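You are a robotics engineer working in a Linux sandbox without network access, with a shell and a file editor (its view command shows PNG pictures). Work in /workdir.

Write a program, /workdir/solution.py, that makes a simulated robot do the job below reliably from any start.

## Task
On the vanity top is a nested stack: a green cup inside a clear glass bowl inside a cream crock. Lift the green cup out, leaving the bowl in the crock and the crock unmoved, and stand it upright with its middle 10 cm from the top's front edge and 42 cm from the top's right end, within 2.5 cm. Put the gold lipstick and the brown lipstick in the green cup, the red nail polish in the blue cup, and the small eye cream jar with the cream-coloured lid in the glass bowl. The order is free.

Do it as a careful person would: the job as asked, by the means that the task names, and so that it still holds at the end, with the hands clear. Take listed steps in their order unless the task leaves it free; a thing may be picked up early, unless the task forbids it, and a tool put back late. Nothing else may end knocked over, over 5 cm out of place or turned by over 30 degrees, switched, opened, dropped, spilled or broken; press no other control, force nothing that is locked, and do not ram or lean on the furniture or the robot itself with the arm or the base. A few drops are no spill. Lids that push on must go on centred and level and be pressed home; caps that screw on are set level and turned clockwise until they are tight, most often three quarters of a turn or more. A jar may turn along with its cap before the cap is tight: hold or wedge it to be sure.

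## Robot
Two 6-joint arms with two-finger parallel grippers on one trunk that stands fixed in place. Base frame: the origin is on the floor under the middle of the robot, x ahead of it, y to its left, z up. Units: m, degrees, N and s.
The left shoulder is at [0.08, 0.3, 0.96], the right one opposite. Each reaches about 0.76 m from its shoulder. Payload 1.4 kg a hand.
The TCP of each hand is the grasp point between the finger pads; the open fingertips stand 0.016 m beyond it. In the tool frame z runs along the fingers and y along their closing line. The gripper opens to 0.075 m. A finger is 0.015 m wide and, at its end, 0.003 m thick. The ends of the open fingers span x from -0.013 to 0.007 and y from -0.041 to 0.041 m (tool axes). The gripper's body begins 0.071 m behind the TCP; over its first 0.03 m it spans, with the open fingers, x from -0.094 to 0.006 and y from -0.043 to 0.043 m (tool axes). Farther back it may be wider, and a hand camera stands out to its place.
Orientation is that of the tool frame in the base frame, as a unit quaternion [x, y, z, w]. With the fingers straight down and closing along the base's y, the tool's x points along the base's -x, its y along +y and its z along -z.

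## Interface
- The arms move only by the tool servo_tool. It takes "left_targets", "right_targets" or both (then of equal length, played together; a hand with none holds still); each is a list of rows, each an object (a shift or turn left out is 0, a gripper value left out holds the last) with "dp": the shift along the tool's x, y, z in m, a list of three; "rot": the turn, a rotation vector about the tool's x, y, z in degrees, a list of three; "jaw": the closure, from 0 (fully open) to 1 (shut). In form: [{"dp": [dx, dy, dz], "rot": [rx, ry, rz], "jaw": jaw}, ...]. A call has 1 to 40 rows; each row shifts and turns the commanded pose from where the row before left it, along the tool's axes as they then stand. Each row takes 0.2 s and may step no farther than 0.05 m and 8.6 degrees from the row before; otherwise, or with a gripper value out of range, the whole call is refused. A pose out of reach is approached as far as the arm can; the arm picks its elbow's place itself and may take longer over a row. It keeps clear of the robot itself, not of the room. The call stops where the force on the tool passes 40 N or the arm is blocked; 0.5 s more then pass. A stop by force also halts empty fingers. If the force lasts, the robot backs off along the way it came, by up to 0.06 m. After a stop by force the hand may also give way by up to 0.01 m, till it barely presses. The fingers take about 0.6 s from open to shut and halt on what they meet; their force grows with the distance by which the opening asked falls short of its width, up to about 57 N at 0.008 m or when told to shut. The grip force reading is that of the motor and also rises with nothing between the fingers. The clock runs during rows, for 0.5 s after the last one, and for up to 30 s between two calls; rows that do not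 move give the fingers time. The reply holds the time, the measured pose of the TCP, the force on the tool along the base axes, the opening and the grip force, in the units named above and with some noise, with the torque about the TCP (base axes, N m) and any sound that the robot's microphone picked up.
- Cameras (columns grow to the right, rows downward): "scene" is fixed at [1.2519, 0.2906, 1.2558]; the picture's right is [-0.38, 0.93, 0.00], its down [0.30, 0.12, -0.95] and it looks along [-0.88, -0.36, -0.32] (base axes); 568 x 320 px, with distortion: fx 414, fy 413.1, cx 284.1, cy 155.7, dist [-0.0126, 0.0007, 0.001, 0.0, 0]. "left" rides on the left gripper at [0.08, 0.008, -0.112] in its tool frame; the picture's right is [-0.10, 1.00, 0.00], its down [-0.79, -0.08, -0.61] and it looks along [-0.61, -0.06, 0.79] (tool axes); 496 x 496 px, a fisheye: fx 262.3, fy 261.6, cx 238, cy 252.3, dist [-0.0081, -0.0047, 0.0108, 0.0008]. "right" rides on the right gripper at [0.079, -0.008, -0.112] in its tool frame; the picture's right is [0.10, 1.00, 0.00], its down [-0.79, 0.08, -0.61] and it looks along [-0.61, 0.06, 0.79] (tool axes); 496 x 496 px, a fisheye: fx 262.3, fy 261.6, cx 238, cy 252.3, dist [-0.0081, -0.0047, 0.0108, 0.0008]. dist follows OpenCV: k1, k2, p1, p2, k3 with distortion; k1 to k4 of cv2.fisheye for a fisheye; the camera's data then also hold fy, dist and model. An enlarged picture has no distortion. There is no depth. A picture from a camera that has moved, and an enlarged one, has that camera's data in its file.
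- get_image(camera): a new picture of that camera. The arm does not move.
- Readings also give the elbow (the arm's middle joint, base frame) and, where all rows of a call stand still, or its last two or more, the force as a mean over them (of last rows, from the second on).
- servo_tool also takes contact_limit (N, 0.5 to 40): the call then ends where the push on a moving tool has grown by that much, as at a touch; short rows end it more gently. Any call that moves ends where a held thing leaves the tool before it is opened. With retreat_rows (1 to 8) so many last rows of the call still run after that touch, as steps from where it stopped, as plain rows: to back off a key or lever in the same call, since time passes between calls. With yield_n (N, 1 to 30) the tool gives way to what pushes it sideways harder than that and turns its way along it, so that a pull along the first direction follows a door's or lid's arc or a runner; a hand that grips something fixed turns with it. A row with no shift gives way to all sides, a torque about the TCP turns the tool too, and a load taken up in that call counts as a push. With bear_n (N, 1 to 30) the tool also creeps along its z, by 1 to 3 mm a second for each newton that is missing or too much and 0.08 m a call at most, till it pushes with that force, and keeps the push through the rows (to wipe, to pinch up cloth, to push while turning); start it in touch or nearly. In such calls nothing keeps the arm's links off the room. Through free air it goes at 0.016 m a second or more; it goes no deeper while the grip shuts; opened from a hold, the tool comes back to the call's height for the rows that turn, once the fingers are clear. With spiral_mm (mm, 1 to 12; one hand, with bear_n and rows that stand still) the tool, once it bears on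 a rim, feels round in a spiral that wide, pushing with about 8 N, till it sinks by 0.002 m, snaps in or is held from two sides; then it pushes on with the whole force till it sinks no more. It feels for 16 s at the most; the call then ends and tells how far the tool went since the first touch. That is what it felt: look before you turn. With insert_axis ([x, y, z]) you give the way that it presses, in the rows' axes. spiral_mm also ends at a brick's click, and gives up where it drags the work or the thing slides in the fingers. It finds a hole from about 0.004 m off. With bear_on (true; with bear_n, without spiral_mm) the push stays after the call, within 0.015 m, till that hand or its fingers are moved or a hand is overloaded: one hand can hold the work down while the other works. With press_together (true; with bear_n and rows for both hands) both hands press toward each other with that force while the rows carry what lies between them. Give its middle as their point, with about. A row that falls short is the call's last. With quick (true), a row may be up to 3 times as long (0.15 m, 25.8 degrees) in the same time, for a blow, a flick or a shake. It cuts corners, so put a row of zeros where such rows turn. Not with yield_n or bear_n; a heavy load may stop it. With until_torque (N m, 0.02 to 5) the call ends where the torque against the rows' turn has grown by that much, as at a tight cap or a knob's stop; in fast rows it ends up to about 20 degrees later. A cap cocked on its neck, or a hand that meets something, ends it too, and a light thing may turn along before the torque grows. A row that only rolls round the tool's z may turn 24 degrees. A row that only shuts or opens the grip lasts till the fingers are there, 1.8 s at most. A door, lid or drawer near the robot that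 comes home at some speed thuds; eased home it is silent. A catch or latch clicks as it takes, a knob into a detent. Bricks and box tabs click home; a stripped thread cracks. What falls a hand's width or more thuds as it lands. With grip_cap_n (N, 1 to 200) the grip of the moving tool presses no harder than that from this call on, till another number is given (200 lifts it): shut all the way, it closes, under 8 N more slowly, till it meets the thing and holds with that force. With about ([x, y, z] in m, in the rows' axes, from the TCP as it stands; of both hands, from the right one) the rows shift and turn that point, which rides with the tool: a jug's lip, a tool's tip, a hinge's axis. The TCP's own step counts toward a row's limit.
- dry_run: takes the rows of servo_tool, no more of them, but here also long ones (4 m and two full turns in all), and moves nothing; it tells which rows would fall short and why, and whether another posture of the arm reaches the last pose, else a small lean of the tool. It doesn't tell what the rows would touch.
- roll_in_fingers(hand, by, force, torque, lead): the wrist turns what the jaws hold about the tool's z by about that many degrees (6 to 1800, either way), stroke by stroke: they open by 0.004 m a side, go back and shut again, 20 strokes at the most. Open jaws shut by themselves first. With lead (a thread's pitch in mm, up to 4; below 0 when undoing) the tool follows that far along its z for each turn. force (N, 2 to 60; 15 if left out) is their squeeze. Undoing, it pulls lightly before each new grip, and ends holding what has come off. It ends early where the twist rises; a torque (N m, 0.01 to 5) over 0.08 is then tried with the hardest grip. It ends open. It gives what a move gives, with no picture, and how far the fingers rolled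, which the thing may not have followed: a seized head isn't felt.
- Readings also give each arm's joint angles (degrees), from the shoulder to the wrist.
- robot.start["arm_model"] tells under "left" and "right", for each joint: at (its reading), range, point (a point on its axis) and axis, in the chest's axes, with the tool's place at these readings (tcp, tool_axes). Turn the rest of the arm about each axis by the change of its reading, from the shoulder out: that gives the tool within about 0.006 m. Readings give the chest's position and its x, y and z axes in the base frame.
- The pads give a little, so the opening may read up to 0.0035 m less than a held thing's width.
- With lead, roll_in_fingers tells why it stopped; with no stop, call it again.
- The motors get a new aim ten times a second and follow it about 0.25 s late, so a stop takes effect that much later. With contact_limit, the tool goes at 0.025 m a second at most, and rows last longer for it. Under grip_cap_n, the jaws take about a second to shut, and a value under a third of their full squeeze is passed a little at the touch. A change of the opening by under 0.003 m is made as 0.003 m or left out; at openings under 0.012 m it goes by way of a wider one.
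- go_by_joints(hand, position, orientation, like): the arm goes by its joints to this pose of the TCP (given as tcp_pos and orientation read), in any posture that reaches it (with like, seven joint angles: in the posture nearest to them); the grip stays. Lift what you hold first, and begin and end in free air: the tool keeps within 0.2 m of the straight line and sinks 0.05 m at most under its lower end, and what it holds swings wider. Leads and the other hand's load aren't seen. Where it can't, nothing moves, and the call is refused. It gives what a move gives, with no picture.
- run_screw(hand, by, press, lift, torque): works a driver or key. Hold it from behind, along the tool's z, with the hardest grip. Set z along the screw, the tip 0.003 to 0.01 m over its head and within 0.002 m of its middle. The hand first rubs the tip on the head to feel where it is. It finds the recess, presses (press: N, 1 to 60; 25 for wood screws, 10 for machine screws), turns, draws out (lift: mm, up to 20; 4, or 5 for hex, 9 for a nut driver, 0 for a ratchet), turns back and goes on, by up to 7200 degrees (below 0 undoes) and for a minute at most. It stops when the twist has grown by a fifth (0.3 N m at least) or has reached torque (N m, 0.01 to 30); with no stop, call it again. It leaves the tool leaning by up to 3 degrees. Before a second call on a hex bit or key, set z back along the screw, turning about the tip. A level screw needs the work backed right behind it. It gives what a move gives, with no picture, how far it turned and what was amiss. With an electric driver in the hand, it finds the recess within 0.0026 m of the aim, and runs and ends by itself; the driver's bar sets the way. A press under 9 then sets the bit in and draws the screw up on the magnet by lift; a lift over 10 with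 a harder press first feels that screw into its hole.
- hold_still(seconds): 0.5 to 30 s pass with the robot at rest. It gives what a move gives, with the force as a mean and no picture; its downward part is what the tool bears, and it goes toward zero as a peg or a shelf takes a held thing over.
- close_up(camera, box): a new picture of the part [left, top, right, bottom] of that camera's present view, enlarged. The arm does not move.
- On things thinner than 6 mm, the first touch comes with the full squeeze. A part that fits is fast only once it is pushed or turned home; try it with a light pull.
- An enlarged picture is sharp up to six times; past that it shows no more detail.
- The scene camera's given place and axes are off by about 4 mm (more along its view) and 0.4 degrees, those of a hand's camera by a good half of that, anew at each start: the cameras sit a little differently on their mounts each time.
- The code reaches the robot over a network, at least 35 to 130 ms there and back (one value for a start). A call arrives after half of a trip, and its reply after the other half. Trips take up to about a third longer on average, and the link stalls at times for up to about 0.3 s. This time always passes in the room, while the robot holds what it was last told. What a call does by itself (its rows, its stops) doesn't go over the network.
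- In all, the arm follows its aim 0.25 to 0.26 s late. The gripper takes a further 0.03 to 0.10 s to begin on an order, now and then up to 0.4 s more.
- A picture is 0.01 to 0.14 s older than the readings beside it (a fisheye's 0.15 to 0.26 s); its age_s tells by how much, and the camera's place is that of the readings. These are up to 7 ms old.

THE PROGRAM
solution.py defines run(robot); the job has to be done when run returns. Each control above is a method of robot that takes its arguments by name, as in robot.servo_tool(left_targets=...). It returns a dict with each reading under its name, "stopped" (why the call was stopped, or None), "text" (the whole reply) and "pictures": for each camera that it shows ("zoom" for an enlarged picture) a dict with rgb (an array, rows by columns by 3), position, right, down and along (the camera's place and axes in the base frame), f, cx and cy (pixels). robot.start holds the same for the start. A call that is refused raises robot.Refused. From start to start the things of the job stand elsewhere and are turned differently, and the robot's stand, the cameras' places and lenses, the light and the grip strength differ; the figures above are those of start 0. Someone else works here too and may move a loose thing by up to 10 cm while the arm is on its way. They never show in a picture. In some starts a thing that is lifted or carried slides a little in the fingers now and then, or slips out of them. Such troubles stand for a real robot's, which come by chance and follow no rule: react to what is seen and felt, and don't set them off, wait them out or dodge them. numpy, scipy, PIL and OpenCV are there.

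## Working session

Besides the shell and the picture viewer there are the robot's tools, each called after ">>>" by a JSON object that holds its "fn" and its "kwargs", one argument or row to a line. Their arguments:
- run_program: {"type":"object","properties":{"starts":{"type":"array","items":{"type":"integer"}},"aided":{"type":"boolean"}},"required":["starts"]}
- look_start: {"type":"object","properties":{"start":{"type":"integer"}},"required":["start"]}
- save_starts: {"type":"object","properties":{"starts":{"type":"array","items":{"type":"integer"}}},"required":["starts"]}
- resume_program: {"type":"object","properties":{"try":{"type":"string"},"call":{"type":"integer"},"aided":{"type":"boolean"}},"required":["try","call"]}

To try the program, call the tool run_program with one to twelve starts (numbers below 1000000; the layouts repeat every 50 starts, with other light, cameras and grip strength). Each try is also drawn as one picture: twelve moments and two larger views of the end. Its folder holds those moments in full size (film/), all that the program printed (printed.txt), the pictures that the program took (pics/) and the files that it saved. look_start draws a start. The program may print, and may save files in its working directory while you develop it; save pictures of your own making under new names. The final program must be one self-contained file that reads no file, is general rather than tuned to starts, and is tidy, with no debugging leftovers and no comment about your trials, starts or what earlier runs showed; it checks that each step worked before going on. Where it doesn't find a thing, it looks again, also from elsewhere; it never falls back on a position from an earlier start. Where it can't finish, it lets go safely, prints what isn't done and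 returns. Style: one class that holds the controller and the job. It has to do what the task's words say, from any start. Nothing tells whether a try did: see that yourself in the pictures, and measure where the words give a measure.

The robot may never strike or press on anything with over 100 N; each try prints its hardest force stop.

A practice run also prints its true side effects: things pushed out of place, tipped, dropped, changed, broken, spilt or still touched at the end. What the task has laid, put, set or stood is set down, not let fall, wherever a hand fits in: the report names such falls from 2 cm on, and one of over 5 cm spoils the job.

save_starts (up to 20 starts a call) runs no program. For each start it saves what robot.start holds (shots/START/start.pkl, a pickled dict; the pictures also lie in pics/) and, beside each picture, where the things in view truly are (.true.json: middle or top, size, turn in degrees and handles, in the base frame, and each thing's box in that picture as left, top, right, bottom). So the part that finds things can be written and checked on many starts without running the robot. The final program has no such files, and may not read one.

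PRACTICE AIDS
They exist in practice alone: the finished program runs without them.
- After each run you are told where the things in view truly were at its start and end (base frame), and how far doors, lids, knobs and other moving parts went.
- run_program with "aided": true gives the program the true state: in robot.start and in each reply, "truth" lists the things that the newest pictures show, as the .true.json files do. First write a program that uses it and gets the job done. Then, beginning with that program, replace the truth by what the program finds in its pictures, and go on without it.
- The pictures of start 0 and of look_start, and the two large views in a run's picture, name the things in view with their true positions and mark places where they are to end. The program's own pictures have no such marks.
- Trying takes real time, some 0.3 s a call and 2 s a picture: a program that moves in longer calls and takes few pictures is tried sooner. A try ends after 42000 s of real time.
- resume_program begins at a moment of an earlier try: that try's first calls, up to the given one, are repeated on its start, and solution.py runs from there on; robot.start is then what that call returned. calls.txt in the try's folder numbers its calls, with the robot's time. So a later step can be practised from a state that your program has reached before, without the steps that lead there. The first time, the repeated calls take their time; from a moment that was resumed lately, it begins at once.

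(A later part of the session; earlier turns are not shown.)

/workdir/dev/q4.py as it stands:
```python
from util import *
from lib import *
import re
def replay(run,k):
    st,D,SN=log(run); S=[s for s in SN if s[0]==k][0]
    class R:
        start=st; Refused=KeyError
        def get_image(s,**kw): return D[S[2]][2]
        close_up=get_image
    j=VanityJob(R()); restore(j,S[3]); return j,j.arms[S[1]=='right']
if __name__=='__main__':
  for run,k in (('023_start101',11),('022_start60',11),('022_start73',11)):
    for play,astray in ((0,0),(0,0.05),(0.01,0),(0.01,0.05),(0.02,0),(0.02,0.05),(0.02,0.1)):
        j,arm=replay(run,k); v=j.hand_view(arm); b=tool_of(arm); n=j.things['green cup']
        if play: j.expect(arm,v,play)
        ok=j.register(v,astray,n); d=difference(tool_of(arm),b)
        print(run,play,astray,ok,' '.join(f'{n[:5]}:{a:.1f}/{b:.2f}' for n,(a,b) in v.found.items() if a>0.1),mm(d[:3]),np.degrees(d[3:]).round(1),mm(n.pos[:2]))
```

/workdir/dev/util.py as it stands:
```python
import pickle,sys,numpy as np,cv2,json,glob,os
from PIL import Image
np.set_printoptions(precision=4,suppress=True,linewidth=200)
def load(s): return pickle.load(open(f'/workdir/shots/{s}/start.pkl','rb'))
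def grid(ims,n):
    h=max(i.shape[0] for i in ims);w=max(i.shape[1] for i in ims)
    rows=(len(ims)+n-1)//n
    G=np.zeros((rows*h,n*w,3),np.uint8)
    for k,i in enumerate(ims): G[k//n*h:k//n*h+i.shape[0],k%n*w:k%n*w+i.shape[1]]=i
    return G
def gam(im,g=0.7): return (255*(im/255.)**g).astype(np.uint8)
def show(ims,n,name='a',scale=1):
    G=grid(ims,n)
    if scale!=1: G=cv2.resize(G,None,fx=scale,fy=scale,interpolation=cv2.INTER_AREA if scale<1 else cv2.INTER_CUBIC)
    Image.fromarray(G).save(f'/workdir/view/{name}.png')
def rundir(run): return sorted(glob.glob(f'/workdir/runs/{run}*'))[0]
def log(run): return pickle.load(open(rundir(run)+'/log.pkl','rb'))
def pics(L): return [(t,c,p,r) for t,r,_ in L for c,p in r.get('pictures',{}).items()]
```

>>> {"fn": "run_program", "kwargs": {
  "starts": [122,124,125,126,128,130,131,133,136,137,138,139],
  "aided": true
}}

```text
start 122: the program ran to its end; ended at 335 s after 129 calls; force stops 0; side effects: none; picture: runs/026_start122/film.png
truly, at the start (base frame, m): tumbler middle [0.636, -0.099, 0.92], turned -135.0 degrees; right vanity top top [0.643, -0.064, 0.86], turned -135.0 degrees; eye cream jar middle [0.523, -0.014, 0.878], turned -135.0 degrees; lipstick middle [0.566, 0.057, 0.893], turned -135.0 degrees; nail polish bottle middle [0.389, -0.12, 0.878], turned -135.0 degrees; rinse cup middle [0.501, -0.194, 0.908], turned -164.0 degrees; lipstick middle [0.445, -0.064, 0.893], turned -135.0 degrees; nail polish cap middle [0.389, -0.12, 0.913], turned -135.0 degrees; lipstick cap middle [0.445, -0.064, 0.91], turned -135.0 degrees; lipstick cap middle [0.566, 0.057, 0.91], turned -135.0 degrees; salt crock middle [0.636, -0.099, 0.898], turned -135.0 degrees; eye cream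 jar lid middle [0.523, -0.014, 0.893], turned -135.0 degrees; right vanity drawer middle [0.568, -0.105, 0.705], slid to 0.0 (shut 0.0, open 0.328); right tip-out tray middle [0.734, 0.277, 0.717], turned to -0.0 degrees (shut 0.0, open 40.0); room spray middle [0.783, -0.32, 0.981], turned -175.0 degrees; detangler spray middle [0.82, -0.257, 0.974], turned -110.0 degrees
truly, at the end (base frame, m): tumbler middle [0.665, 0.117, 0.908], turned -120.0 degrees; right vanity top top [0.643, -0.064, 0.86], turned -135.0 degrees; eye cream jar middle [0.636, -0.1, 0.895], turned -162.0 degrees; glass blending bowl middle [0.636, -0.099, 0.892], turned -135.0 degrees; rinse cup middle [0.501, -0.194, 0.908], turned -164.0 degrees; lipstick cap middle [0.646, 0.121, 0.943], turned -132.0 degrees; lipstick cap middle [0.667, 0.132, 0.941], turned -107.0 degrees; eye cream jar lid middle [0.636, -0.1, 0.91], turned -162.0 degrees; room spray button middle [0.783, -0.32, 1.114], slid to -0.0 (shut 0.0, open 0.003); salt crock middle [0.636, -0.099, 0.898], turned -135.0 degrees; room spray middle [0.783, -0.32, 0.981], turned -175.0 degrees
truly, parts that move: right vanity drawer slides from 0 (shut) to 328 (open) mm: 0 at the start, 0 to 0 on the way, 0 at the end; right tip-out tray turns from 0 (shut) to 40 (open) degrees: -0 at the start, -0 to -0 on the way, -0 at the end; room spray button slides from 0 (shut) to 3 (open) mm: -0 at the start, -0 to -0 on the way, -0 at the end; detangler spray button slides from 0 (shut) to 6 (open) mm: -0 at the start, -0 to -0 on the way, -0 at the end; curl mist spray button slides from 0 (shut) to 6 (open) mm: -0 at the start, -0 to -0 on the way, -0 at the end

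start 124: the program ran to its end; ended at 347 s after 138 calls; force stops 0; side effects: none; picture: runs/026_start124/film.png
truly, at the start (base frame, m): tumbler middle [0.636, -0.099, 0.92], turned -135.0 degrees; right vanity top top [0.643, -0.064, 0.86], turned -135.0 degrees; eye cream jar middle [0.523, -0.014, 0.878], turned -135.0 degrees; lipstick middle [0.566, 0.057, 0.893], turned -135.0 degrees; nail polish bottle middle [0.389, -0.12, 0.878], turned -135.0 degrees; rinse cup middle [0.508, -0.187, 0.908], turned -144.0 degrees; lipstick middle [0.445, -0.064, 0.893], turned -135.0 degrees; nail polish cap middle [0.389, -0.12, 0.913], turned -135.0 degrees; lipstick cap middle [0.445, -0.064, 0.91], turned -135.0 degrees; lipstick cap middle [0.566, 0.057, 0.91], turned -135.0 degrees; salt crock middle [0.636, -0.099, 0.898], turned -135.0 degrees; eye cream jar lid middle [0.523, -0.014, 0.893], turned -135.0 degrees; right vanity drawer middle [0.568, -0.105, 0.705], slid to 0.0 (shut 0.0, open 0.328); right tip-out tray middle [0.734, 0.277, 0.717], turned to -0.0 degrees (shut 0.0, open 40.0); room spray middle [0.783, -0.32, 0.981], turned -175.0 degrees; detangler spray middle [0.82, -0.257, 0.974], turned -110.0 degrees
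truly, at the end (base frame, m): tumbler middle [0.665, 0.117, 0.908], turned -103.0 degrees; right vanity top top [0.643, -0.064, 0.86], turned -135.0 degrees; eye cream jar middle [0.634, -0.1, 0.898], turned -162.0 degrees; glass blending bowl middle [0.636, -0.099, 0.891], turned -135.0 degrees; lipstick middle [0.653, 0.111, 0.923], turned -134.0 degrees; rinse cup middle [0.508, -0.187, 0.908], turned -144.0 degrees; lipstick middle [0.67, 0.126, 0.924], turned -90.0 degrees; eye cream jar lid middle [0.633, -0.102, 0.913], turned -162.0 degrees; lipstick cap middle [0.664, 0.131, 0.94], turned -90.0 degrees; room spray button middle [0.783, -0.32, 1.114], slid to -0.0 (shut 0.0, open 0.003); salt crock middle [0.636, -0.099, 0.898], turned -135.0 degrees; lipstick cap middle [0.651, 0.107, 0.939], turned -134.0 degrees; room spray middle [0.783, -0.32, 0.981], turned -175.0 degrees
truly, parts that move: right vanity drawer slides from 0 (shut) to 328 (open) mm: 0 at the start, 0 to 0 on the way, 0 at the end; right tip-out tray turns from 0 (shut) to 40 (open) degrees: -0 at the start, -0 to -0 on the way, -0 at the end; room spray button slides from 0 (shut) to 3 (open) mm: -0 at the start, -0 to -0 on the way, -0 at the end; detangler spray button slides from 0 (shut) to 6 (open) mm: -0 at the start, -0 to -0 on the way, -0 at the end; curl mist spray button slides from 0 (shut) to 6 (open) mm: -0 at the start, -0 to -0 on the way, -0 at the end

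start 125: the program ran to its end; ended at 369 s after 141 calls; force stops 0; side effects: none; picture: runs/026_start125/film.png
truly, at the start (base frame, m): tumbler middle [0.601, -0.134, 0.92], turned -135.0 degrees; right vanity top top [0.608, -0.099, 0.86], turned -135.0 degrees; eye cream jar middle [0.488, -0.049, 0.878], turned -135.0 degrees; glass blending bowl middle [0.601, -0.134, 0.892], turned -135.0 degrees; lipstick middle [0.53, 0.021, 0.893], turned -135.0 degrees; nail polish bottle middle [0.354, -0.156, 0.878], turned -135.0 degrees; rinse cup middle [0.436, -0.248, 0.908], turned -130.0 degrees; lipstick middle [0.41, -0.099, 0.893], turned -135.0 degrees; salt crock middle [0.601, -0.134, 0.898], turned -135.0 degrees; nail polish cap middle [0.354, -0.156, 0.913], turned -135.0 degrees; lipstick cap middle [0.41, -0.099, 0.91], turned -135.0 degrees; right vanity drawer middle [0.532, -0.14, 0.705], slid to 0.0 (shut 0.0, open 0.328); eye cream jar lid middle [0.488, -0.049, 0.893], turned -135.0 degrees; room spray middle [0.748, -0.355, 0.981], turned -175.0 degrees; detangler spray middle [0.785, -0.293, 0.974], turned -110.0 degrees; lipstick cap middle [0.53, 0.021, 0.91], turned -135.0 degrees
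truly, at the end (base frame, m): tumbler middle [0.624, 0.081, 0.908], turned -96.0 degrees; right vanity top top [0.608, -0.099, 0.86], turned -135.0 degrees; eye cream jar middle [0.602, -0.135, 0.896], turned -150.0 degrees; glass blending bowl middle [0.601, -0.134, 0.892], turned -135.0 degrees; rinse cup middle [0.436, -0.248, 0.908], turned -130.0 degrees; lipstick middle [0.622, 0.07, 0.924], turned -114.0 degrees; nail polish cap middle [0.437, -0.247, 0.917], turned -162.0 degrees; eye cream jar lid middle [0.603, -0.136, 0.911], turned -150.0 degrees; salt crock middle [0.601, -0.134, 0.898], turned -135.0 degrees; room spray button middle [0.748, -0.355, 1.114], slid to -0.0 (shut 0.0, open 0.003); room spray middle [0.748, -0.355, 0.981], turned -175.0 degrees; lipstick cap middle [0.606, 0.089, 0.942], turned -129.0 degrees; detangler spray button middle [0.785, -0.293, 1.108], slid to -0.0 (shut 0.0, open 0.006); lipstick cap middle [0.616, 0.068, 0.94], turned -114.0 degrees; detangler spray middle [0.785, -0.293, 0.974], turned -110.0 degrees
truly, parts that move: right vanity drawer slides from 0 (shut) to 328 (open) mm: 0 at the start, 0 to 0 on the way, 0 at the end; room spray button slides from 0 (shut) to 3 (open) mm: -0 at the start, -0 to -0 on the way, -0 at the end; detangler spray button slides from 0 (shut) to 6 (open) mm: -0 at the start, -0 to -0 on the way, -0 at the end; curl mist spray button slides from 0 (shut) to 6 (open) mm: -0 at the start, -0 to -0 on the way, -0 at the end; right tip-out tray turns from 0 (shut) to 40 (open) degrees: -0 at the start, -0 to -0 on the way, -0 at the end

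start 126: the program ran to its end; ended at 336 s after 137 calls; force stops 0; side effects: none; picture: runs/026_start126/film.png
truly, at the start (base frame, m): tumbler middle [0.636, -0.099, 0.92], turned -135.0 degrees; right vanity top top [0.643, -0.064, 0.86], turned -135.0 degrees; eye cream jar middle [0.523, -0.014, 0.878], turned -135.0 degrees; lipstick middle [0.566, 0.057, 0.893], turned -135.0 degrees; nail polish bottle middle [0.389, -0.12, 0.878], turned -135.0 degrees; rinse cup middle [0.485, -0.167, 0.908], turned 155.0 degrees; lipstick middle [0.445, -0.064, 0.893], turned -135.0 degrees; nail polish cap middle [0.389, -0.12, 0.913], turned -135.0 degrees; lipstick cap middle [0.445, -0.064, 0.91], turned -135.0 degrees; lipstick cap middle [0.566, 0.057, 0.91], turned -135.0 degrees; eye cream jar lid middle [0.523, -0.014, 0.893], turned -135.0 degrees; salt crock middle [0.636, -0.099, 0.898], turned -135.0 degrees; right vanity drawer middle [0.568, -0.105, 0.705], slid to 0.0 (shut 0.0, open 0.328); right tip-out tray middle [0.734, 0.277, 0.717], turned to -0.0 degrees (shut 0.0, open 40.0); room spray middle [0.783, -0.32, 0.981], turned -175.0 degrees; detangler spray middle [0.82, -0.257, 0.974], turned -110.0 degrees
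truly, at the end (base frame, m): tumbler middle [0.658, 0.111, 0.908], turned -134.0 degrees; right vanity top top [0.643, -0.064, 0.86], turned -135.0 degrees; eye cream jar middle [0.637, -0.098, 0.901], turned -116.0 degrees; glass blending bowl middle [0.636, -0.099, 0.891], turned -135.0 degrees; lipstick middle [0.666, 0.107, 0.919], turned -137.0 degrees; rinse cup middle [0.485, -0.167, 0.908], turned 155.0 degrees; lipstick cap middle [0.644, 0.126, 0.949], turned -107.0 degrees; eye cream jar lid middle [0.637, -0.097, 0.916], turned -116.0 degrees; salt crock middle [0.636, -0.099, 0.898], turned -135.0 degrees; room spray button middle [0.783, -0.32, 1.114], slid to -0.0 (shut 0.0, open 0.003)
truly, parts that move: right vanity drawer slides from 0 (shut) to 328 (open) mm: 0 at the start, 0 to 0 on the way, 0 at the end; right tip-out tray turns from 0 (shut) to 40 (open) degrees: -0 at the start, -0 to -0 on the way, -0 at the end; room spray button slides from 0 (shut) to 3 (open) mm: -0 at the start, -0 to -0 on the way, -0 at the end; detangler spray button slides from 0 (shut) to 6 (open) mm: -0 at the start, -0 to -0 on the way, -0 at the end; curl mist spray button slides from 0 (shut) to 6 (open) mm: -0 at the start, -0 to -0 on the way, -0 at the end

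start 128: the program ran to its end; ended at 350 s after 130 calls; force stops 0; side effects: none; picture: runs/026_start128/film.png
truly, at the start (base frame, m): tumbler middle [0.636, -0.099, 0.92], turned -135.0 degrees; right vanity top top [0.643, -0.064, 0.86], turned -135.0 degrees; eye cream jar middle [0.523, -0.014, 0.878], turned -135.0 degrees; glass blending bowl middle [0.636, -0.099, 0.892], turned -135.0 degrees; lipstick middle [0.566, 0.057, 0.893], turned -135.0 degrees; nail polish bottle middle [0.389, -0.12, 0.878], turned -135.0 degrees; rinse cup middle [0.491, -0.167, 0.908], turned -154.0 degrees; lipstick middle [0.445, -0.064, 0.893], turned -135.0 degrees; nail polish cap middle [0.389, -0.12, 0.913], turned -135.0 degrees; lipstick cap middle [0.445, -0.064, 0.91], turned -135.0 degrees; lipstick cap middle [0.566, 0.057, 0.91], turned -135.0 degrees; salt crock middle [0.636, -0.099, 0.898], turned -135.0 degrees; eye cream jar lid middle [0.523, -0.014, 0.893], turned -135.0 degrees; right vanity drawer middle [0.568, -0.105, 0.705], slid to 0.0 (shut 0.0, open 0.328); right tip-out tray middle [0.734, 0.277, 0.717], turned to -0.0 degrees (shut 0.0, open 40.0); room spray middle [0.783, -0.32, 0.981], turned -175.0 degrees
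truly, at the end (base frame, m): tumbler middle [0.665, 0.114, 0.908], turned -102.0 degrees; right vanity top top [0.643, -0.064, 0.86], turned -135.0 degrees; eye cream jar middle [0.637, -0.102, 0.897], turned -118.0 degrees; glass blending bowl middle [0.636, -0.099, 0.891], turned -135.0 degrees; rinse cup middle [0.491, -0.167, 0.908], turned -153.0 degrees; nail polish cap middle [0.485, -0.173, 0.917], turned -144.0 degrees; lipstick cap middle [0.65, 0.125, 0.94], turned -133.0 degrees; eye cream jar lid middle [0.639, -0.103, 0.912], turned -118.0 degrees; salt crock middle [0.636, -0.099, 0.898], turned -135.0 degrees; lipstick cap middle [0.655, 0.102, 0.942], turned -125.0 degrees; room spray button middle [0.783, -0.32, 1.114], slid to -0.0 (shut 0.0, open 0.003); room spray middle [0.783, -0.32, 0.981], turned -175.0 degrees
truly, parts that move: right vanity drawer slides from 0 (shut) to 328 (open) mm: 0 at the start, 0 to 0 on the way, 0 at the end; right tip-out tray turns from 0 (shut) to 40 (open) degrees: -0 at the start, -0 to -0 on the way, -0 at the end; room spray button slides from 0 (shut) to 3 (open) mm: -0 at the start, -0 to -0 on the way, -0 at the end; detangler spray button slides from 0 (shut) to 6 (open) mm: -0 at the start, -0 to -0 on the way, -0 at the end; curl mist spray button slides from 0 (shut) to 6 (open) mm: -0 at the start, -0 to -0 on the way, -0 at the end

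start 130: the program ran to its end; ended at 347 s after 130 calls; force stops 0; side effects: none; picture: runs/026_start130/film.png
truly, at the start (base frame, m): tumbler middle [0.601, -0.134, 0.92], turned -135.0 degrees; right vanity top top [0.608, -0.099, 0.86], turned -135.0 degrees; eye cream jar middle [0.488, -0.049, 0.878], turned -135.0 degrees; glass blending bowl middle [0.601, -0.134, 0.892], turned -135.0 degrees; lipstick middle [0.53, 0.021, 0.893], turned -135.0 degrees; nail polish bottle middle [0.354, -0.156, 0.878], turned -135.0 degrees; rinse cup middle [0.431, -0.24, 0.908], turned 178.0 degrees; lipstick middle [0.41, -0.099, 0.893], turned -135.0 degrees; salt crock middle [0.601, -0.134, 0.898], turned -135.0 degrees; nail polish cap middle [0.354, -0.156, 0.913], turned -135.0 degrees; lipstick cap middle [0.41, -0.099, 0.91], turned -135.0 degrees; right vanity drawer middle [0.532, -0.14, 0.705], slid to 0.0 (shut 0.0, open 0.328); eye cream jar lid middle [0.488, -0.049, 0.893], turned -135.0 degrees; room spray middle [0.748, -0.355, 0.981], turned -175.0 degrees; detangler spray middle [0.785, -0.293, 0.974], turned -110.0 degrees; lipstick cap middle [0.53, 0.021, 0.91], turned -135.0 degrees
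truly, at the end (base frame, m): tumbler middle [0.626, 0.081, 0.908], turned -94.0 degrees; right vanity top top [0.608, -0.099, 0.86], turned -135.0 degrees; eye cream jar middle [0.597, -0.136, 0.897], turned -164.0 degrees; glass blending bowl middle [0.601, -0.134, 0.891], turned -135.0 degrees; rinse cup middle [0.431, -0.239, 0.908], turned 178.0 degrees; lipstick middle [0.631, 0.081, 0.926], turned -108.0 degrees; nail polish cap middle [0.442, -0.234, 0.917], turned -154.0 degrees; eye cream jar lid middle [0.592, -0.137, 0.911], turned -164.0 degrees; salt crock middle [0.601, -0.134, 0.898], turned -135.0 degrees; room spray button middle [0.748, -0.355, 1.114], slid to -0.0 (shut 0.0, open 0.003); room spray middle [0.748, -0.355, 0.981], turned -175.0 degrees; lipstick cap middle [0.608, 0.088, 0.942], turned -125.0 degrees; lipstick cap middle [0.628, 0.081, 0.942], turned -108.0 degrees; detangler spray button middle [0.785, -0.293, 1.108], slid to -0.0 (shut 0.0, open 0.006)
truly, parts that move: right vanity drawer slides from 0 (shut) to 328 (open) mm: 0 at the start, 0 to 0 on the way, 0 at the end; room spray button slides from 0 (shut) to 3 (open) mm: -0 at the start, -0 to -0 on the way, -0 at the end; detangler spray button slides from 0 (shut) to 6 (open) mm: -0 at the start, -0 to -0 on the way, -0 at the end; curl mist spray button slides from 0 (shut) to 6 (open) mm: -0 at the start, -0 to -0 on the way, -0 at the end; right tip-out tray turns from 0 (shut) to 40 (open) degrees: -0 at the start, -0 to -0 on the way, -0 at the end

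start 131: the program ran to its end; ended at 384 s after 164 calls; force stops 0; side effects: none; picture: runs/026_start131/film.png
truly, at the start (base frame, m): tumbler middle [0.636, -0.099, 0.92], turned -135.0 degrees; right vanity top top [0.643, -0.064, 0.86], turned -135.0 degrees; eye cream jar middle [0.523, -0.014, 0.878], turned -135.0 degrees; glass blending bowl middle [0.636, -0.099, 0.892], turned -135.0 degrees; lipstick middle [0.566, 0.057, 0.893], turned -135.0 degrees; nail polish bottle middle [0.389, -0.12, 0.878], turned -135.0 degrees; rinse cup middle [0.506, -0.196, 0.908], turned 144.0 degrees; lipstick middle [0.445, -0.064, 0.893], turned -135.0 degrees; nail polish cap middle [0.389, -0.12, 0.913], turned -135.0 degrees; lipstick cap middle [0.445, -0.064, 0.91], turned -135.0 degrees; lipstick cap middle [0.566, 0.057, 0.91], turned -135.0 degrees; salt crock middle [0.636, -0.099, 0.898], turned -135.0 degrees; eye cream jar lid middle [0.523, -0.014, 0.893], turned -135.0 degrees; right vanity drawer middle [0.568, -0.105, 0.705], slid to 0.0 (shut 0.0, open 0.328); right tip-out tray middle [0.734, 0.277, 0.717], turned to -0.0 degrees (shut 0.0, open 40.0); room spray middle [0.783, -0.32, 0.981], turned -175.0 degrees
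truly, at the end (base frame, m): tumbler middle [0.667, 0.114, 0.908], turned -130.0 degrees; right vanity top top [0.643, -0.064, 0.86], turned -135.0 degrees; eye cream jar middle [0.628, -0.1, 0.899], turned -158.0 degrees; glass blending bowl middle [0.636, -0.099, 0.891], turned -135.0 degrees; rinse cup middle [0.506, -0.196, 0.908], turned 144.0 degrees; eye cream jar lid middle [0.623, -0.1, 0.913], turned -158.0 degrees; lipstick cap middle [0.649, 0.122, 0.941], turned -118.0 degrees; lipstick cap middle [0.669, 0.129, 0.941], turned -112.0 degrees; salt crock middle [0.636, -0.099, 0.898], turned -135.0 degrees; room spray button middle [0.783, -0.32, 1.114], slid to -0.0 (shut 0.0, open 0.003); room spray middle [0.783, -0.32, 0.981], turned -175.0 degrees
truly, parts that move: right vanity drawer slides from 0 (shut) to 328 (open) mm: 0 at the start, 0 to 0 on the way, 0 at the end; right tip-out tray turns from 0 (shut) to 40 (open) degrees: -0 at the start, -0 to -0 on the way, -0 at the end; room spray button slides from 0 (shut) to 3 (open) mm: -0 at the start, -0 to -0 on the way, -0 at the end; detangler spray button slides from 0 (shut) to 6 (open) mm: -0 at the start, -0 to -0 on the way, -0 at the end; curl mist spray button slides from 0 (shut) to 6 (open) mm: -0 at the start, -0 to -0 on the way, -0 at the end
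Mishap: the right arm stopped: stopped in row 8 (right hand): the held thing left the tool; the commanded pose is now the measured one.

start 133: the program ran to its end; ended at 390 s after 161 calls; force stops 0; side effects: none; picture: runs/026_start133/film.png
truly, at the start (base frame, m): tumbler middle [0.636, -0.099, 0.92], turned -135.0 degrees; right vanity top top [0.643, -0.064, 0.86], turned -135.0 degrees; eye cream jar middle [0.523, -0.014, 0.878], turned -135.0 degrees; glass blending bowl middle [0.636, -0.099, 0.892], turned -135.0 degrees; lipstick middle [0.566, 0.057, 0.893], turned -135.0 degrees; nail polish bottle middle [0.389, -0.12, 0.878], turned -135.0 degrees; rinse cup middle [0.465, -0.192, 0.908], turned -20.0 degrees; lipstick middle [0.445, -0.064, 0.893], turned -135.0 degrees; nail polish cap middle [0.389, -0.12, 0.913], turned -135.0 degrees; lipstick cap middle [0.445, -0.064, 0.91], turned -135.0 degrees; lipstick cap middle [0.566, 0.057, 0.91], turned -135.0 degrees; salt crock middle [0.636, -0.099, 0.898], turned -135.0 degrees; eye cream jar lid middle [0.523, -0.014, 0.893], turned -135.0 degrees; right vanity drawer middle [0.568, -0.105, 0.705], slid to 0.0 (shut 0.0, open 0.328); right tip-out tray middle [0.734, 0.277, 0.717], turned to -0.0 degrees (shut 0.0, open 40.0); room spray middle [0.783, -0.32, 0.981], turned -175.0 degrees
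truly, at the end (base frame, m): tumbler middle [0.666, 0.112, 0.908], turned -117.0 degrees; right vanity top top [0.643, -0.064, 0.86], turned -135.0 degrees; eye cream jar middle [0.64, -0.098, 0.901], turned -162.0 degrees; glass blending bowl middle [0.636, -0.099, 0.892], turned -135.0 degrees; lipstick middle [0.67, 0.12, 0.921], turned -123.0 degrees; rinse cup middle [0.465, -0.192, 0.908], turned -21.0 degrees; lipstick middle [0.653, 0.102, 0.924], turned -107.0 degrees; lipstick cap middle [0.649, 0.106, 0.94], turned -107.0 degrees; eye cream jar lid middle [0.642, -0.099, 0.916], turned -162.0 degrees; room spray button middle [0.783, -0.32, 1.114], slid to -0.0 (shut 0.0, open 0.003); salt crock middle [0.636, -0.099, 0.898], turned -135.0 degrees; room spray middle [0.783, -0.32, 0.981], turned -175.0 degrees; lipstick cap middle [0.677, 0.121, 0.937], turned -123.0 degrees
truly, parts that move: right vanity drawer slides from 0 (shut) to 328 (open) mm: 0 at the start, 0 to 0 on the way, 0 at the end; right tip-out tray turns from 0 (shut) to 40 (open) degrees: -0 at the start, -0 to -0 on the way, -0 at the end; room spray button slides from 0 (shut) to 3 (open) mm: -0 at the start, -0 to -0 on the way, -0 at the end; detangler spray button slides from 0 (shut) to 6 (open) mm: -0 at the start, -0 to -0 on the way, -0 at the end; curl mist spray button slides from 0 (shut) to 6 (open) mm: -0 at the start, -0 to -0 on the way, -0 at the end
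Mishap: the left arm stopped: stopped in row 9 (left hand): the held thing left the tool; the commanded pose is now the measured one.

start 136: the program ran to its end; ended at 346 s after 131 calls; force stops 0; side effects: none; picture: runs/026_start136/film.png
truly, at the start (base frame, m): tumbler middle [0.601, -0.064, 0.92], turned -135.0 degrees; right vanity top top [0.608, -0.028, 0.86], turned -135.0 degrees; eye cream jar middle [0.488, 0.021, 0.878], turned -135.0 degrees; glass blending bowl middle [0.601, -0.064, 0.892], turned -135.0 degrees; lipstick middle [0.53, 0.092, 0.893], turned -135.0 degrees; nail polish bottle middle [0.354, -0.085, 0.878], turned -135.0 degrees; rinse cup middle [0.445, -0.147, 0.908], turned 78.0 degrees; lipstick middle [0.41, -0.028, 0.893], turned -135.0 degrees; nail polish cap middle [0.354, -0.085, 0.913], turned -135.0 degrees; lipstick cap middle [0.53, 0.092, 0.91], turned -135.0 degrees; lipstick cap middle [0.41, -0.028, 0.91], turned -135.0 degrees; eye cream jar lid middle [0.488, 0.021, 0.893], turned -135.0 degrees; salt crock middle [0.601, -0.064, 0.898], turned -135.0 degrees; right vanity drawer middle [0.532, -0.069, 0.705], slid to 0.0 (shut 0.0, open 0.328); right tip-out tray middle [0.698, 0.313, 0.717], turned to -0.0 degrees (shut 0.0, open 40.0); room spray middle [0.748, -0.284, 0.981], turned -175.0 degrees
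truly, at the end (base frame, m): tumbler middle [0.628, 0.147, 0.908], turned -130.0 degrees; right vanity top top [0.608, -0.028, 0.86], turned -135.0 degrees; eye cream jar middle [0.6, -0.064, 0.895], turned -178.0 degrees; glass blending bowl middle [0.601, -0.064, 0.892], turned -135.0 degrees; lipstick middle [0.636, 0.144, 0.918], turned -121.0 degrees; rinse cup middle [0.449, -0.146, 0.908], turned 76.0 degrees; lipstick cap middle [0.607, 0.155, 0.951], turned -121.0 degrees; lipstick cap middle [0.641, 0.142, 0.934], turned -121.0 degrees; room spray button middle [0.748, -0.284, 1.114], slid to -0.0 (shut 0.0, open 0.003); room spray middle [0.748, -0.284, 0.981], turned -175.0 degrees; eye cream jar lid middle [0.6, -0.064, 0.91], turned -178.0 degrees
truly, parts that move: right vanity drawer slides from 0 (shut) to 328 (open) mm: 0 at the start, 0 to 0 on the way, 0 at the end; right tip-out tray turns from 0 (shut) to 40 (open) degrees: -0 at the start, -0 to -0 on the way, -0 at the end; room spray button slides from 0 (shut) to 3 (open) mm: -0 at the start, -0 to -0 on the way, -0 at the end; detangler spray button slides from 0 (shut) to 6 (open) mm: -0 at the start, -0 to -0 on the way, -0 at the end; curl mist spray button slides from 0 (shut) to 6 (open) mm: -0 at the start, -0 to -0 on the way, -0 at the end

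start 137: the program ran to its end; ended at 467 s after 199 calls; force stops 0; side effects: none; picture: runs/026_start137/film.png
truly, at the start (base frame, m): tumbler middle [0.636, -0.099, 0.92], turned -135.0 degrees; right vanity top top [0.643, -0.064, 0.86], turned -135.0 degrees; eye cream jar middle [0.523, -0.014, 0.878], turned -135.0 degrees; glass blending bowl middle [0.636, -0.099, 0.892], turned -135.0 degrees; lipstick middle [0.566, 0.057, 0.893], turned -135.0 degrees; nail polish bottle middle [0.389, -0.12, 0.878], turned -135.0 degrees; rinse cup middle [0.503, -0.19, 0.908], turned -178.0 degrees; lipstick middle [0.445, -0.064, 0.893], turned -135.0 degrees; nail polish cap middle [0.389, -0.12, 0.913], turned -135.0 degrees; lipstick cap middle [0.445, -0.064, 0.91], turned -135.0 degrees; lipstick cap middle [0.566, 0.057, 0.91], turned -135.0 degrees; eye cream jar lid middle [0.523, -0.014, 0.893], turned -135.0 degrees; salt crock middle [0.636, -0.099, 0.898], turned -135.0 degrees; right vanity drawer middle [0.568, -0.105, 0.705], slid to 0.0 (shut 0.0, open 0.328); right tip-out tray middle [0.734, 0.277, 0.717], turned to -0.0 degrees (shut 0.0, open 40.0); room spray middle [0.783, -0.32, 0.981], turned -175.0 degrees
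truly, at the end (base frame, m): tumbler middle [0.667, 0.114, 0.908], turned -9.0 degrees; right vanity top top [0.643, -0.064, 0.86], turned -135.0 degrees; eye cream jar middle [0.641, -0.103, 0.9], turned -160.0 degrees; glass blending bowl middle [0.636, -0.099, 0.891], turned -135.0 degrees; rinse cup middle [0.503, -0.19, 0.908], turned -178.0 degrees; nail polish cap middle [0.502, -0.191, 0.917], turned -151.0 degrees; lipstick cap middle [0.66, 0.124, 0.939], turned -90.0 degrees; eye cream jar lid middle [0.645, -0.107, 0.913], turned -160.0 degrees
truly, parts that move: right vanity drawer slides from 0 (shut) to 328 (open) mm: 0 at the start, 0 to 0 on the way, 0 at the end; right tip-out tray turns from 0 (shut) to 40 (open) degrees: -0 at the start, -0 to -0 on the way, -0 at the end; room spray button slides from 0 (shut) to 3 (open) mm: -0 at the start, -0 to -0 on the way, -0 at the end; detangler spray button slides from 0 (shut) to 6 (open) mm: -0 at the start, -0 to -0 on the way, -0 at the end; curl mist spray button slides from 0 (shut) to 6 (open) mm: -0 at the start, -0 to -0 on the way, -0 at the end
Mishap: the left arm stopped: stopped in row 4 (left hand): the held thing left the tool; the commanded pose is now the measured one.
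Mishap: no way down.
Mishap: no way down.
Mishap: no way down.

start 138: the program ran to its end; ended at 360 s after 145 calls; force stops 0; side effects: none; picture: runs/026_start138/film.png
truly, at the start (base frame, m): tumbler middle [0.636, -0.099, 0.92], turned -135.0 degrees; right vanity top top [0.643, -0.064, 0.86], turned -135.0 degrees; eye cream jar middle [0.523, -0.014, 0.878], turned -135.0 degrees; glass blending bowl middle [0.636, -0.099, 0.892], turned -135.0 degrees; lipstick middle [0.566, 0.057, 0.893], turned -135.0 degrees; nail polish bottle middle [0.389, -0.12, 0.878], turned -135.0 degrees; rinse cup middle [0.51, -0.192, 0.908], turned 103.0 degrees; lipstick middle [0.445, -0.064, 0.893], turned -135.0 degrees; nail polish cap middle [0.389, -0.12, 0.913], turned -135.0 degrees; lipstick cap middle [0.445, -0.064, 0.91], turned -135.0 degrees; lipstick cap middle [0.566, 0.057, 0.91], turned -135.0 degrees; salt crock middle [0.636, -0.099, 0.898], turned -135.0 degrees; eye cream jar lid middle [0.523, -0.014, 0.893], turned -135.0 degrees; right vanity drawer middle [0.568, -0.105, 0.705], slid to 0.0 (shut 0.0, open 0.328); right tip-out tray middle [0.734, 0.277, 0.717], turned to -0.0 degrees (shut 0.0, open 40.0); room spray middle [0.783, -0.32, 0.981], turned -175.0 degrees
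truly, at the end (base frame, m): tumbler middle [0.664, 0.114, 0.908], turned -102.0 degrees; right vanity top top [0.643, -0.064, 0.86], turned -135.0 degrees; eye cream jar middle [0.637, -0.099, 0.9], turned -160.0 degrees; glass blending bowl middle [0.636, -0.099, 0.891], turned -135.0 degrees; lipstick middle [0.667, 0.108, 0.921], turned -127.0 degrees; rinse cup middle [0.51, -0.192, 0.908], turned 103.0 degrees; lipstick cap middle [0.654, 0.131, 0.945], turned -128.0 degrees; eye cream jar lid middle [0.637, -0.098, 0.915], turned -160.0 degrees
truly, parts that move: right vanity drawer slides from 0 (shut) to 328 (open) mm: 0 at the start, 0 to 0 on the way, 0 at the end; right tip-out tray turns from 0 (shut) to 40 (open) degrees: -0 at the start, -0 to -0 on the way, -0 at the end; room spray button slides from 0 (shut) to 3 (open) mm: -0 at the start, -0 to -0 on the way, -0 at the end; detangler spray button slides from 0 (shut) to 6 (open) mm: -0 at the start, -0 to -0 on the way, -0 at the end; curl mist spray button slides from 0 (shut) to 6 (open) mm: -0 at the start, -0 to -0 on the way, -0 at the end

start 139: the program ran to its end; ended at 347 s after 142 calls; force stops 0; side effects: none; picture: runs/026_start139/film.png
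truly, at the start (base frame, m): tumbler middle [0.636, -0.099, 0.92], turned -135.0 degrees; right vanity top top [0.643, -0.064, 0.86], turned -135.0 degrees; eye cream jar middle [0.523, -0.014, 0.878], turned -135.0 degrees; glass blending bowl middle [0.636, -0.099, 0.892], turned -135.0 degrees; lipstick middle [0.566, 0.057, 0.893], turned -135.0 degrees; nail polish bottle middle [0.389, -0.12, 0.878], turned -135.0 degrees; rinse cup middle [0.483, -0.217, 0.908], turned 114.0 degrees; lipstick middle [0.445, -0.064, 0.893], turned -135.0 degrees; nail polish cap middle [0.389, -0.12, 0.913], turned -135.0 degrees; lipstick cap middle [0.445, -0.064, 0.91], turned -135.0 degrees; lipstick cap middle [0.566, 0.057, 0.91], turned -135.0 degrees; eye cream jar lid middle [0.523, -0.014, 0.893], turned -135.0 degrees; right vanity drawer middle [0.568, -0.105, 0.705], slid to 0.0 (shut 0.0, open 0.328); right tip-out tray middle [0.734, 0.277, 0.717], turned to -0.0 degrees (shut 0.0, open 40.0); salt crock middle [0.636, -0.099, 0.898], turned -135.0 degrees
truly, at the end (base frame, m): tumbler middle [0.668, 0.114, 0.908], turned -102.0 degrees; right vanity top top [0.643, -0.064, 0.86], turned -135.0 degrees; eye cream jar middle [0.634, -0.1, 0.896], turned -160.0 degrees; glass blending bowl middle [0.636, -0.099, 0.892], turned -135.0 degrees; rinse cup middle [0.483, -0.217, 0.908], turned 114.0 degrees; lipstick cap middle [0.651, 0.124, 0.941], turned -119.0 degrees; eye cream jar lid middle [0.633, -0.103, 0.91], turned -160.0 degrees; lipstick cap middle [0.662, 0.102, 0.938], turned -114.0 degrees; salt crock middle [0.636, -0.099, 0.898], turned -135.0 degrees; room spray button middle [0.783, -0.32, 1.114], slid to -0.0 (shut 0.0, open 0.003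)
truly, parts that move: right vanity drawer slides from 0 (shut) to 328 (open) mm: 0 at the start, 0 to 0 on the way, 0 at the end; right tip-out tray turns from 0 (shut) to 40 (open) degrees: -0 at the start, -0 to -0 on the way, -0 at the end; detangler spray button slides from 0 (shut) to 6 (open) mm: -0 at the start, -0 to -0 on the way, -0 at the end; room spray button slides from 0 (shut) to 3 (open) mm: -0 at the start, -0 to -0 on the way, -0 at the end; curl mist spray button slides from 0 (shut) to 6 (open) mm: -0 at the start, -0 to -0 on the way, -0 at the end
```

```bash
cd /workdir/dev; python sm.py 026 | grep -v "plans\|believed" | cut -c1-200
```

```text
== 026_start122 129 calls
 cup-goal 52:-4,2/5 53:-3,2/5 54:-2,3/5 55:1,4
  {'salt crocck': [0, 0], 'rinse cupup': [0, 0]} tilts {'eye r': (0, 0.877), 'lips0': (24, 0.889), 'naile': (0, 0.864), 'lips1': (1, 0.882)}
== 026_start124 138 calls
 cup-goal 58:-7,4/3 59:-5,4/3 60:-1,5/4 62:1,4
  {'salt crocck': [0, 0], 'rinse cupup': [0, 0]} tilts {'eye r': (11, 0.875), 'lips0': (26, 0.888), 'naile': (0, 0.864), 'lips1': (1, 0.883)}
== 026_start125 141 calls
 cup-goal 56:-7,1/3 57:-6,2/2 58:-5,3/1
  {'salt crocck': [0, 0], 'rinse cupup': [0, 0]} tilts {'eye r': (3, 0.876), 'lips0': (22, 0.888), 'naile': (0, 0.864), 'lips1': (1, 0.88)}
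    account 1 [] missing ['brown lipstick'] 0.2 s
    account 2 [] missing ['brown lipstick'] 0.4 s
== 026_start126 137 calls
 cup-goal 53:-5,-1/7 54:-8,-3/5 55:-4,0/4 56:-6,-1/3 57:-5,0 58:-6,-1 106:-5,-2 108:-6,-2
  {'salt crocck': [0, 0], 'rinse cupup': [0, 0]} tilts {'eye r': (6, 0.881), 'lips0': (8, 0.897), 'naile': (0, 0.864), 'lips1': (2, 0.88)}
== 026_start128 130 calls
 cup-goal 56:-6,2/3 57:-2,2/5 59:1,1
  {'salt crocck': [0, 0], 'rinse cupup': [0, 0]} tilts {'eye r': (9, 0.875), 'lips0': (25, 0.89), 'naile': (0, 0.864), 'lips1': (1, 0.882)}
== 026_start130 130 calls
 cup-goal 52:-3,0/3 53:-2,2/3 55:-1,3 56:-3,3
  {'salt crocck': [0, 0], 'rinse cupup': [0, 1]} tilts {'eye r': (21, 0.873), 'lips0': (11, 0.891), 'naile': (0, 0.864), 'lips1': (0, 0.884)}
    account 1 [('crock', [592.1, -136.1, 860.0], 0, None, [0.83, 0.89]), ('green cup', [594.6, -133.5, 872.0], 0, None, [0.6, 1.0]), ('blue cup', [421.3, -239.7, 860.0], 0, N
== 026_start131 164 calls
 cup-goal 76:-2,4/3 77:0,2/4 78:1,2/3 79:3,1
  {'salt crocck': [0, 0], 'rinse cupup': [0, 0]} tilts {'eye r': (19, 0.874), 'lips0': (25, 0.889), 'naile': (0, 0.864), 'lips1': (2, 0.884)}
       !! 49 stopped in row 8 (right hand): the held thing left the tool; the commanded pose is now the measured one ['time: 124.6', 'stopped in row 8 (right hand): the held 
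    MISHAP pick call 49 the right arm stopped: stopped in row 8 (right hand): the held thing left the tool; the commanded pose is now the measured one
    account 1 [] missing ['green cup'] 0.0 s
== 026_start133 161 calls
 cup-goal 73:-2,2 76:2,-1/2
  {'salt crocck': [0, 0], 'rinse cupup': [0, 0]} tilts {'eye r': (9, 0.879), 'lips0': (19, 0.889), 'naile': (0, 0.864), 'lips1': (1, 0.881)}
       !! 48 stopped in row 9 (left hand): the held thing left the tool; the commanded pose is now the measured one ['time: 124.6', 'stopped in row 9 (left hand): the held th
    MISHAP pick call 48 the left arm stopped: stopped in row 9 (left hand): the held thing left the tool; the commanded pose is now the measured one
    account 1 [] missing ['green cup'] 0.3 s
== 026_start136 131 calls
 cup-goal 54:-6,-1/4 55:-5,-1/4 56:-4,-1/4 57:-2,-2 99:-1,-2
  {'salt crocck': [0, 0], 'rinse cupup': [4, 1]} tilts {'eye r': (1, 0.876), 'lips0': (4, 0.9), 'naile': (0, 0.864), 'lips1': (2, 0.883)}
== 026_start137 199 calls
 cup-goal 90:-239,-250/1 91:-238,-249 107:-239,-249 108:-243,-245/2 116:0,1/1 117:1,1/2 118:2,1/1 119:3,1
  {'salt crocck': [0, 0], 'rinse cupup': [0, 0]} tilts {'eye r': (24, 0.873), 'lips0': (30, 0.888), 'naile': (0, 0.864), 'lips1': (0, 0.874)}
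       !! 53 stopped in row 4 (left hand): the held thing left the tool; the commanded pose is now the measured one ['time: 140.6', 'stopped in row 4 (left hand): the held th
    MISHAP put call 53 the left arm stopped: stopped in row 4 (left hand): the held thing left the tool; the commanded pose is now the measured one
    account 1 [] missing ['green cup'] 0.1 s
    MISHAP put call 75 no way down
    MISHAP put call 78 no way down
    MISHAP put call 81 no way down
== 026_start138 145 calls
 cup-goal 58:-5,5/3 59:-2,3/4 60:-2,2/3 61:0,1
  {'salt crocck': [0, 0], 'rinse cupup': [0, 0]} tilts {'eye r': (2, 0.881), 'lips0': (8, 0.893), 'naile': (0, 0.864), 'lips1': (1, 0.881)}
== 026_start139 142 calls
 cup-goal 61:-3,3/3 62:1,2/5 64:4,1
  {'salt crocck': [0, 0], 'rinse cupup': [0, 0]} tilts {'eye r': (10, 0.873), 'lips0': (26, 0.887), 'naile': (0, 0.864), 'lips1': (1, 0.88)}
    DOUBT ['brown lipstick']
```

```bash
cd /workdir/dev; grep -v "^  drive\|^ settle\|^  jaws" ../runs/026_start137/log.txt | sed -n '/PLAN green/,/PLAN gold/p' | cut -c1-210
```

```text
PLAN green cup left 8.7 [66.     0.077  0.     0.    10.   ] 0.5 [ 0.     0.     0.    -0.003  0.   ] 3.2 s
look 11 call 45 left  ok crock:0.8/0.94 green:0.5/1.00 blue :1.0/0.86 jar:0.2/1.00 ('green cup', [640.8, -104.7]) jump [0.8, 2.7, 2.3]
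look 12 call 47 left  ok crock:1.0/0.96 green:0.5/0.92 blue :0.6/0.82 jar:0.1/1.00 ('green cup', [641.6, -106.1]) jump [0.3, -0.1, 0.6]
look 13 call 52 left  ok crock:0.5/0.93 blue :0.3/0.87  jump [-1.9, -2.7, -2.4]
   hold 1.0 pad [3.2, 79.0] pitch 68.0 y 0.3 centre [640.1, -109.9, 995.9] w 0.0698
   truth [('tumbler', [0.636, -0.105, 0.997], 11)]
 way 0.6 [ 0.     0.     0.    -0.003  0.   ]
   !! 53 stopped in row 4 (left hand): the held thing left the tool; the commanded pose is now the measured one ['time: 140.6', 'stopped in row 4 (left hand): the held thing left the tool; the commanded pose is
MISHAP put call 53 the left arm stopped: stopped in row 4 (left hand): the held thing left the tool; the commanded pose is now the measured one
look 14 call 58 left  ok crock:1.0/0.82 blue :0.4/0.96 gold :0.2/1.00 brown:0.5/0.86 jar:0.6/0.88  jump [-1.3, 0.4, 2.2]
   truth [('tumbler', [0.644, -0.102, 0.931], 24)]
account 1 [] missing ['green cup'] 0.1 s
look 15 call 60 scene  ok crock:1.0/0.87 blue :0.6/0.81 gold :0.7/0.83 brown:0.7/0.77 jar:0.8/0.93 
   truth [('tumbler', [0.644, -0.103, 0.931], 24)]
account 2 [('green cup', [631.6, -98.4, 887.7], 24, None, [1.63, 0.93])] missing [] 1.0 s
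MAP {'crock': [641.1, -102.1], 'green': [631.6, -98.4], 'blue ': [507.1, -193.9], 'nail ': [506.3, -194.5], 'gold ': [569.3, 54.6], 'brown': [449.2, -66.6], 'jar': [527.4, -16.8]} goal [667.9, 112.6]
PLAN green cup right 10.9 [70.     0.077  9.     0.    10.   ] 9.4 [-15.      3.     12.     -0.003   0.   ] 1.0 s
look 16 call 63 right  ok crock:0.8/0.88 green:0.7/0.98 blue :0.2/0.71 gold :0.6/0.96 jar:0.2/0.95 ('green cup', [633.1, -96.6]) jump [-0.8, 1.9, -2.0]
look 17 call 65 right  ok crock:0.8/0.92 green:0.7/0.79 gold :0.3/0.92 ('green cup', [634.2, -95.7]) jump [-0.7, 0.9, 0.4]
look 18 call 75 right  ok crock:0.5/0.90  jump [-0.3, -1.2, -1.1]
   hold 0.932523649829906 pad [1.3, 74.8] pitch 73.9 y 0.7 centre [654.1, -106.4, 999.0] w 0.0698
   truth [('tumbler', [0.649, -0.106, 0.998], 16)]
 way inf [-30.    -12.      0.     -0.003   0.   ]
MISHAP put call 75 no way down
look 19 call 77 scene  ok crock:1.0/0.83 blue :0.6/0.49 gold :0.8/0.82 brown:0.7/0.77 jar:0.8/0.98 
look 20 call 78 right  ok crock:0.5/0.92  jump [-0.5, -0.2, -0.0]
   hold 0.9532852123122677 pad [0.7, 74.9] pitch 75.2 y 0.7 centre [653.8, -106.4, 999.3] w 0.0698
 way inf [-30.    -12.      0.     -0.003   0.   ]
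MISHAP put call 78 no way down
look 21 call 80 scene  ok crock:1.0/0.85 blue :0.6/0.51 gold :0.8/0.82 brown:0.7/0.77 jar:0.8/0.99 
look 22 call 81 right  ok crock:0.5/0.95  jump [-0.4, 0.1, 0.1]
   hold 0.9416593998143485 pad [0.6, 74.9] pitch 75.6 y 0.6 centre [653.8, -106.1, 999.5] w 0.0698
   truth [('tumbler', [0.649, -0.106, 0.999], 16)]
 way inf [-30.    -12.      0.     -0.003   0.   ]
MISHAP put call 81 no way down
look 23 call 83 scene  ok crock:1.0/0.87 blue :0.6/0.51 gold :0.8/0.82 brown:0.7/0.78 jar:0.8/0.98 
look 24 call 84 right  ok crock:0.5/0.96  jump [-0.2, 0.1, 0.1]
   hold 0.9508300453117042 pad [0.4, 75.0] pitch 76.0 y 0.6 centre [654.0, -105.8, 999.8] w 0.0698
 way 9.1 [30.    -3.     0.    -0.003  0.   ]
look 25 call 86 right  ok crock:0.4/0.96 blue :1.0/0.67 brown:0.2/1.00  jump [5.3, 0.7, 2.1]
   hold 0.778077448922999 pad [0.4, 75.0] pitch 76.0 y 0.6 centre [440.3, -138.9, 939.0] w 0.0688
   truth [('tumbler', [0.434, -0.139, 0.94], 1)]
 way 9.3 [30.    -3.     0.    -0.003  0.   ]
look 26 call 89 right  ok crock:0.4/0.96 blue :1.0/0.64  jump [0.1, -0.2, 1.2]
   hold 0.7747343826197266 pad [0.4, 75.0] pitch 76.0 y 0.6 centre [431.9, -137.9, 922.8] w 0.0688
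   truth [('tumbler', [0.426, -0.137, 0.923], 1)]
look 27 call 96 right  ok crock:1.0/0.83 green:1.0/0.82 blue :0.7/0.88 gold :0.6/0.90 brown:0.6/1.00 jar:0.5/0.88  jump [0.2, 0.0, 0.7]
   truth [('tumbler', [0.426, -0.136, 0.908], 0)]
MAP {'crock': [645.1, -100.1], 'green': [431.6, -137.8], 'blue ': [509.3, -191.9], 'nail ': [507.2, -192.6], 'gold ': [572.4, 57.6], 'brown': [451.3, -64.9], 'jar': [529.7, -14.1]} goal [670.6, 115.0]
PLAN green cup left 2.1 [50.     0.068 -0.     0.     0.   ] 1.1 [ 0.     0.     0.    -0.003  0.   ] 3.8 s
look 28 call 100 left  ok crock:0.8/0.97 green:1.0/0.85 blue :0.3/0.95 brown:1.0/0.83 jar:0.6/0.97 ('green cup', [431.7, -135.4]) jump [2.7, 0.4, -1.2]
look 29 call 102 left  ok crock:0.6/0.99 green:0.9/0.76 blue :0.1/1.00 brown:1.0/0.82 jar:0.3/0.99 ('green cup', [432.0, -135.9]) jump [0.6, 0.3, 0.2]
look 30 call 110 left  ok crock:0.6/0.97 blue :0.3/1.00 brown:1.0/0.90  jump [-0.0, 0.3, -1.4]
   hold 0.8469998124465256 pad [0.4, 68.3] pitch 50.3 y -0.4 centre [429.2, -134.2, 929.2] w 0.0688
   truth [('tumbler', [0.423, -0.134, 0.928], 1)]
 way 1.1 [ 0.     0.     0.    -0.003  0.   ]
look 31 call 112 left  ok crock:0.5/0.98 gold :0.5/1.00  jump [-0.3, -0.9, 2.3]
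   hold 0.985846668339484 pad [0.1, 68.7] pitch 51.3 y -0.2 centre [666.8, 117.0, 943.9] w 0.0688
   truth [('tumbler', [0.661, 0.116, 0.944], 1)]
 way 0.9 [ 0.     0.     0.    -0.003  0.   ]
look 32 call 115 left  ok crock:0.5/0.98 gold :0.4/0.81  jump [-0.6, -0.5, 0.6]
   hold 0.9976189982038278 pad [0.4, 68.7] pitch 51.3 y -0.1 centre [670.1, 115.4, 921.7] w 0.0688
   truth [('tumbler', [0.665, 0.114, 0.921], 1), ('glass ble', [0.636, -0.099, 0.891], 0)]
look 33 call 122 left  ok crock:0.9/0.86 green:0.6/0.97 blue :0.2/0.85 gold :0.3/1.00 brown:1.0/1.00 jar:0.5/0.89  jump [-0.4, 0.8, -1.4]
   truth [('tumbler', [0.667, 0.114, 0.908], 0)]
MAP {'crock': [643.6, -99.2], 'green': [673.4, 114.7], 'blue ': [509.3, -190.2], 'nail ': [508.3, -191.0], 'gold ': [571.9, 56.7], 'brown': [451.6, -64.3], 'jar': [529.9, -15.0]} goal [670.6, 115.2]
PLAN gold lipstick left 2.3 [50.     0.061  0.     0.     0.   ] 8.6 [0.    7.    0.    0.015 5.   ] 7.5 s
```

```bash
cd /workdir/dev; cat > mkrep.py <<'E'
from q4 import *
import sys
run,a,b,cap=sys.argv[1],int(sys.argv[2]),int(sys.argv[3]),float(sys.argv[4])
st,D,SN=log(run)
calls=[(k,{**kw,**({'grip_cap_n':cap} if 'grip_cap_n' in kw else {})}) for k,kw,r in D[a:b]]
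import json
open('/workdir/solution.py','w').write('import json\nCALLS=json.loads(%r)\n'%json.dumps(calls,default=float)+'''
def run(robot):
    for k,kw in CALLS:
        r=getattr(robot,k)(**kw)
        print(k,r.get('left_width'),r.get('left_grasp_force'),r.get('right_width'),r.get('right_grasp_force'),r.get('stopped'))
''')
print([(k,list(kw)) for k,kw in calls])
E
python mkrep.py 025_start118 48 51 25
```

```text
[('servo_tool', ['left_targets', 'grip_cap_n']), ('servo_tool', ['left_targets']), ('servo_tool', ['left_targets'])]
```

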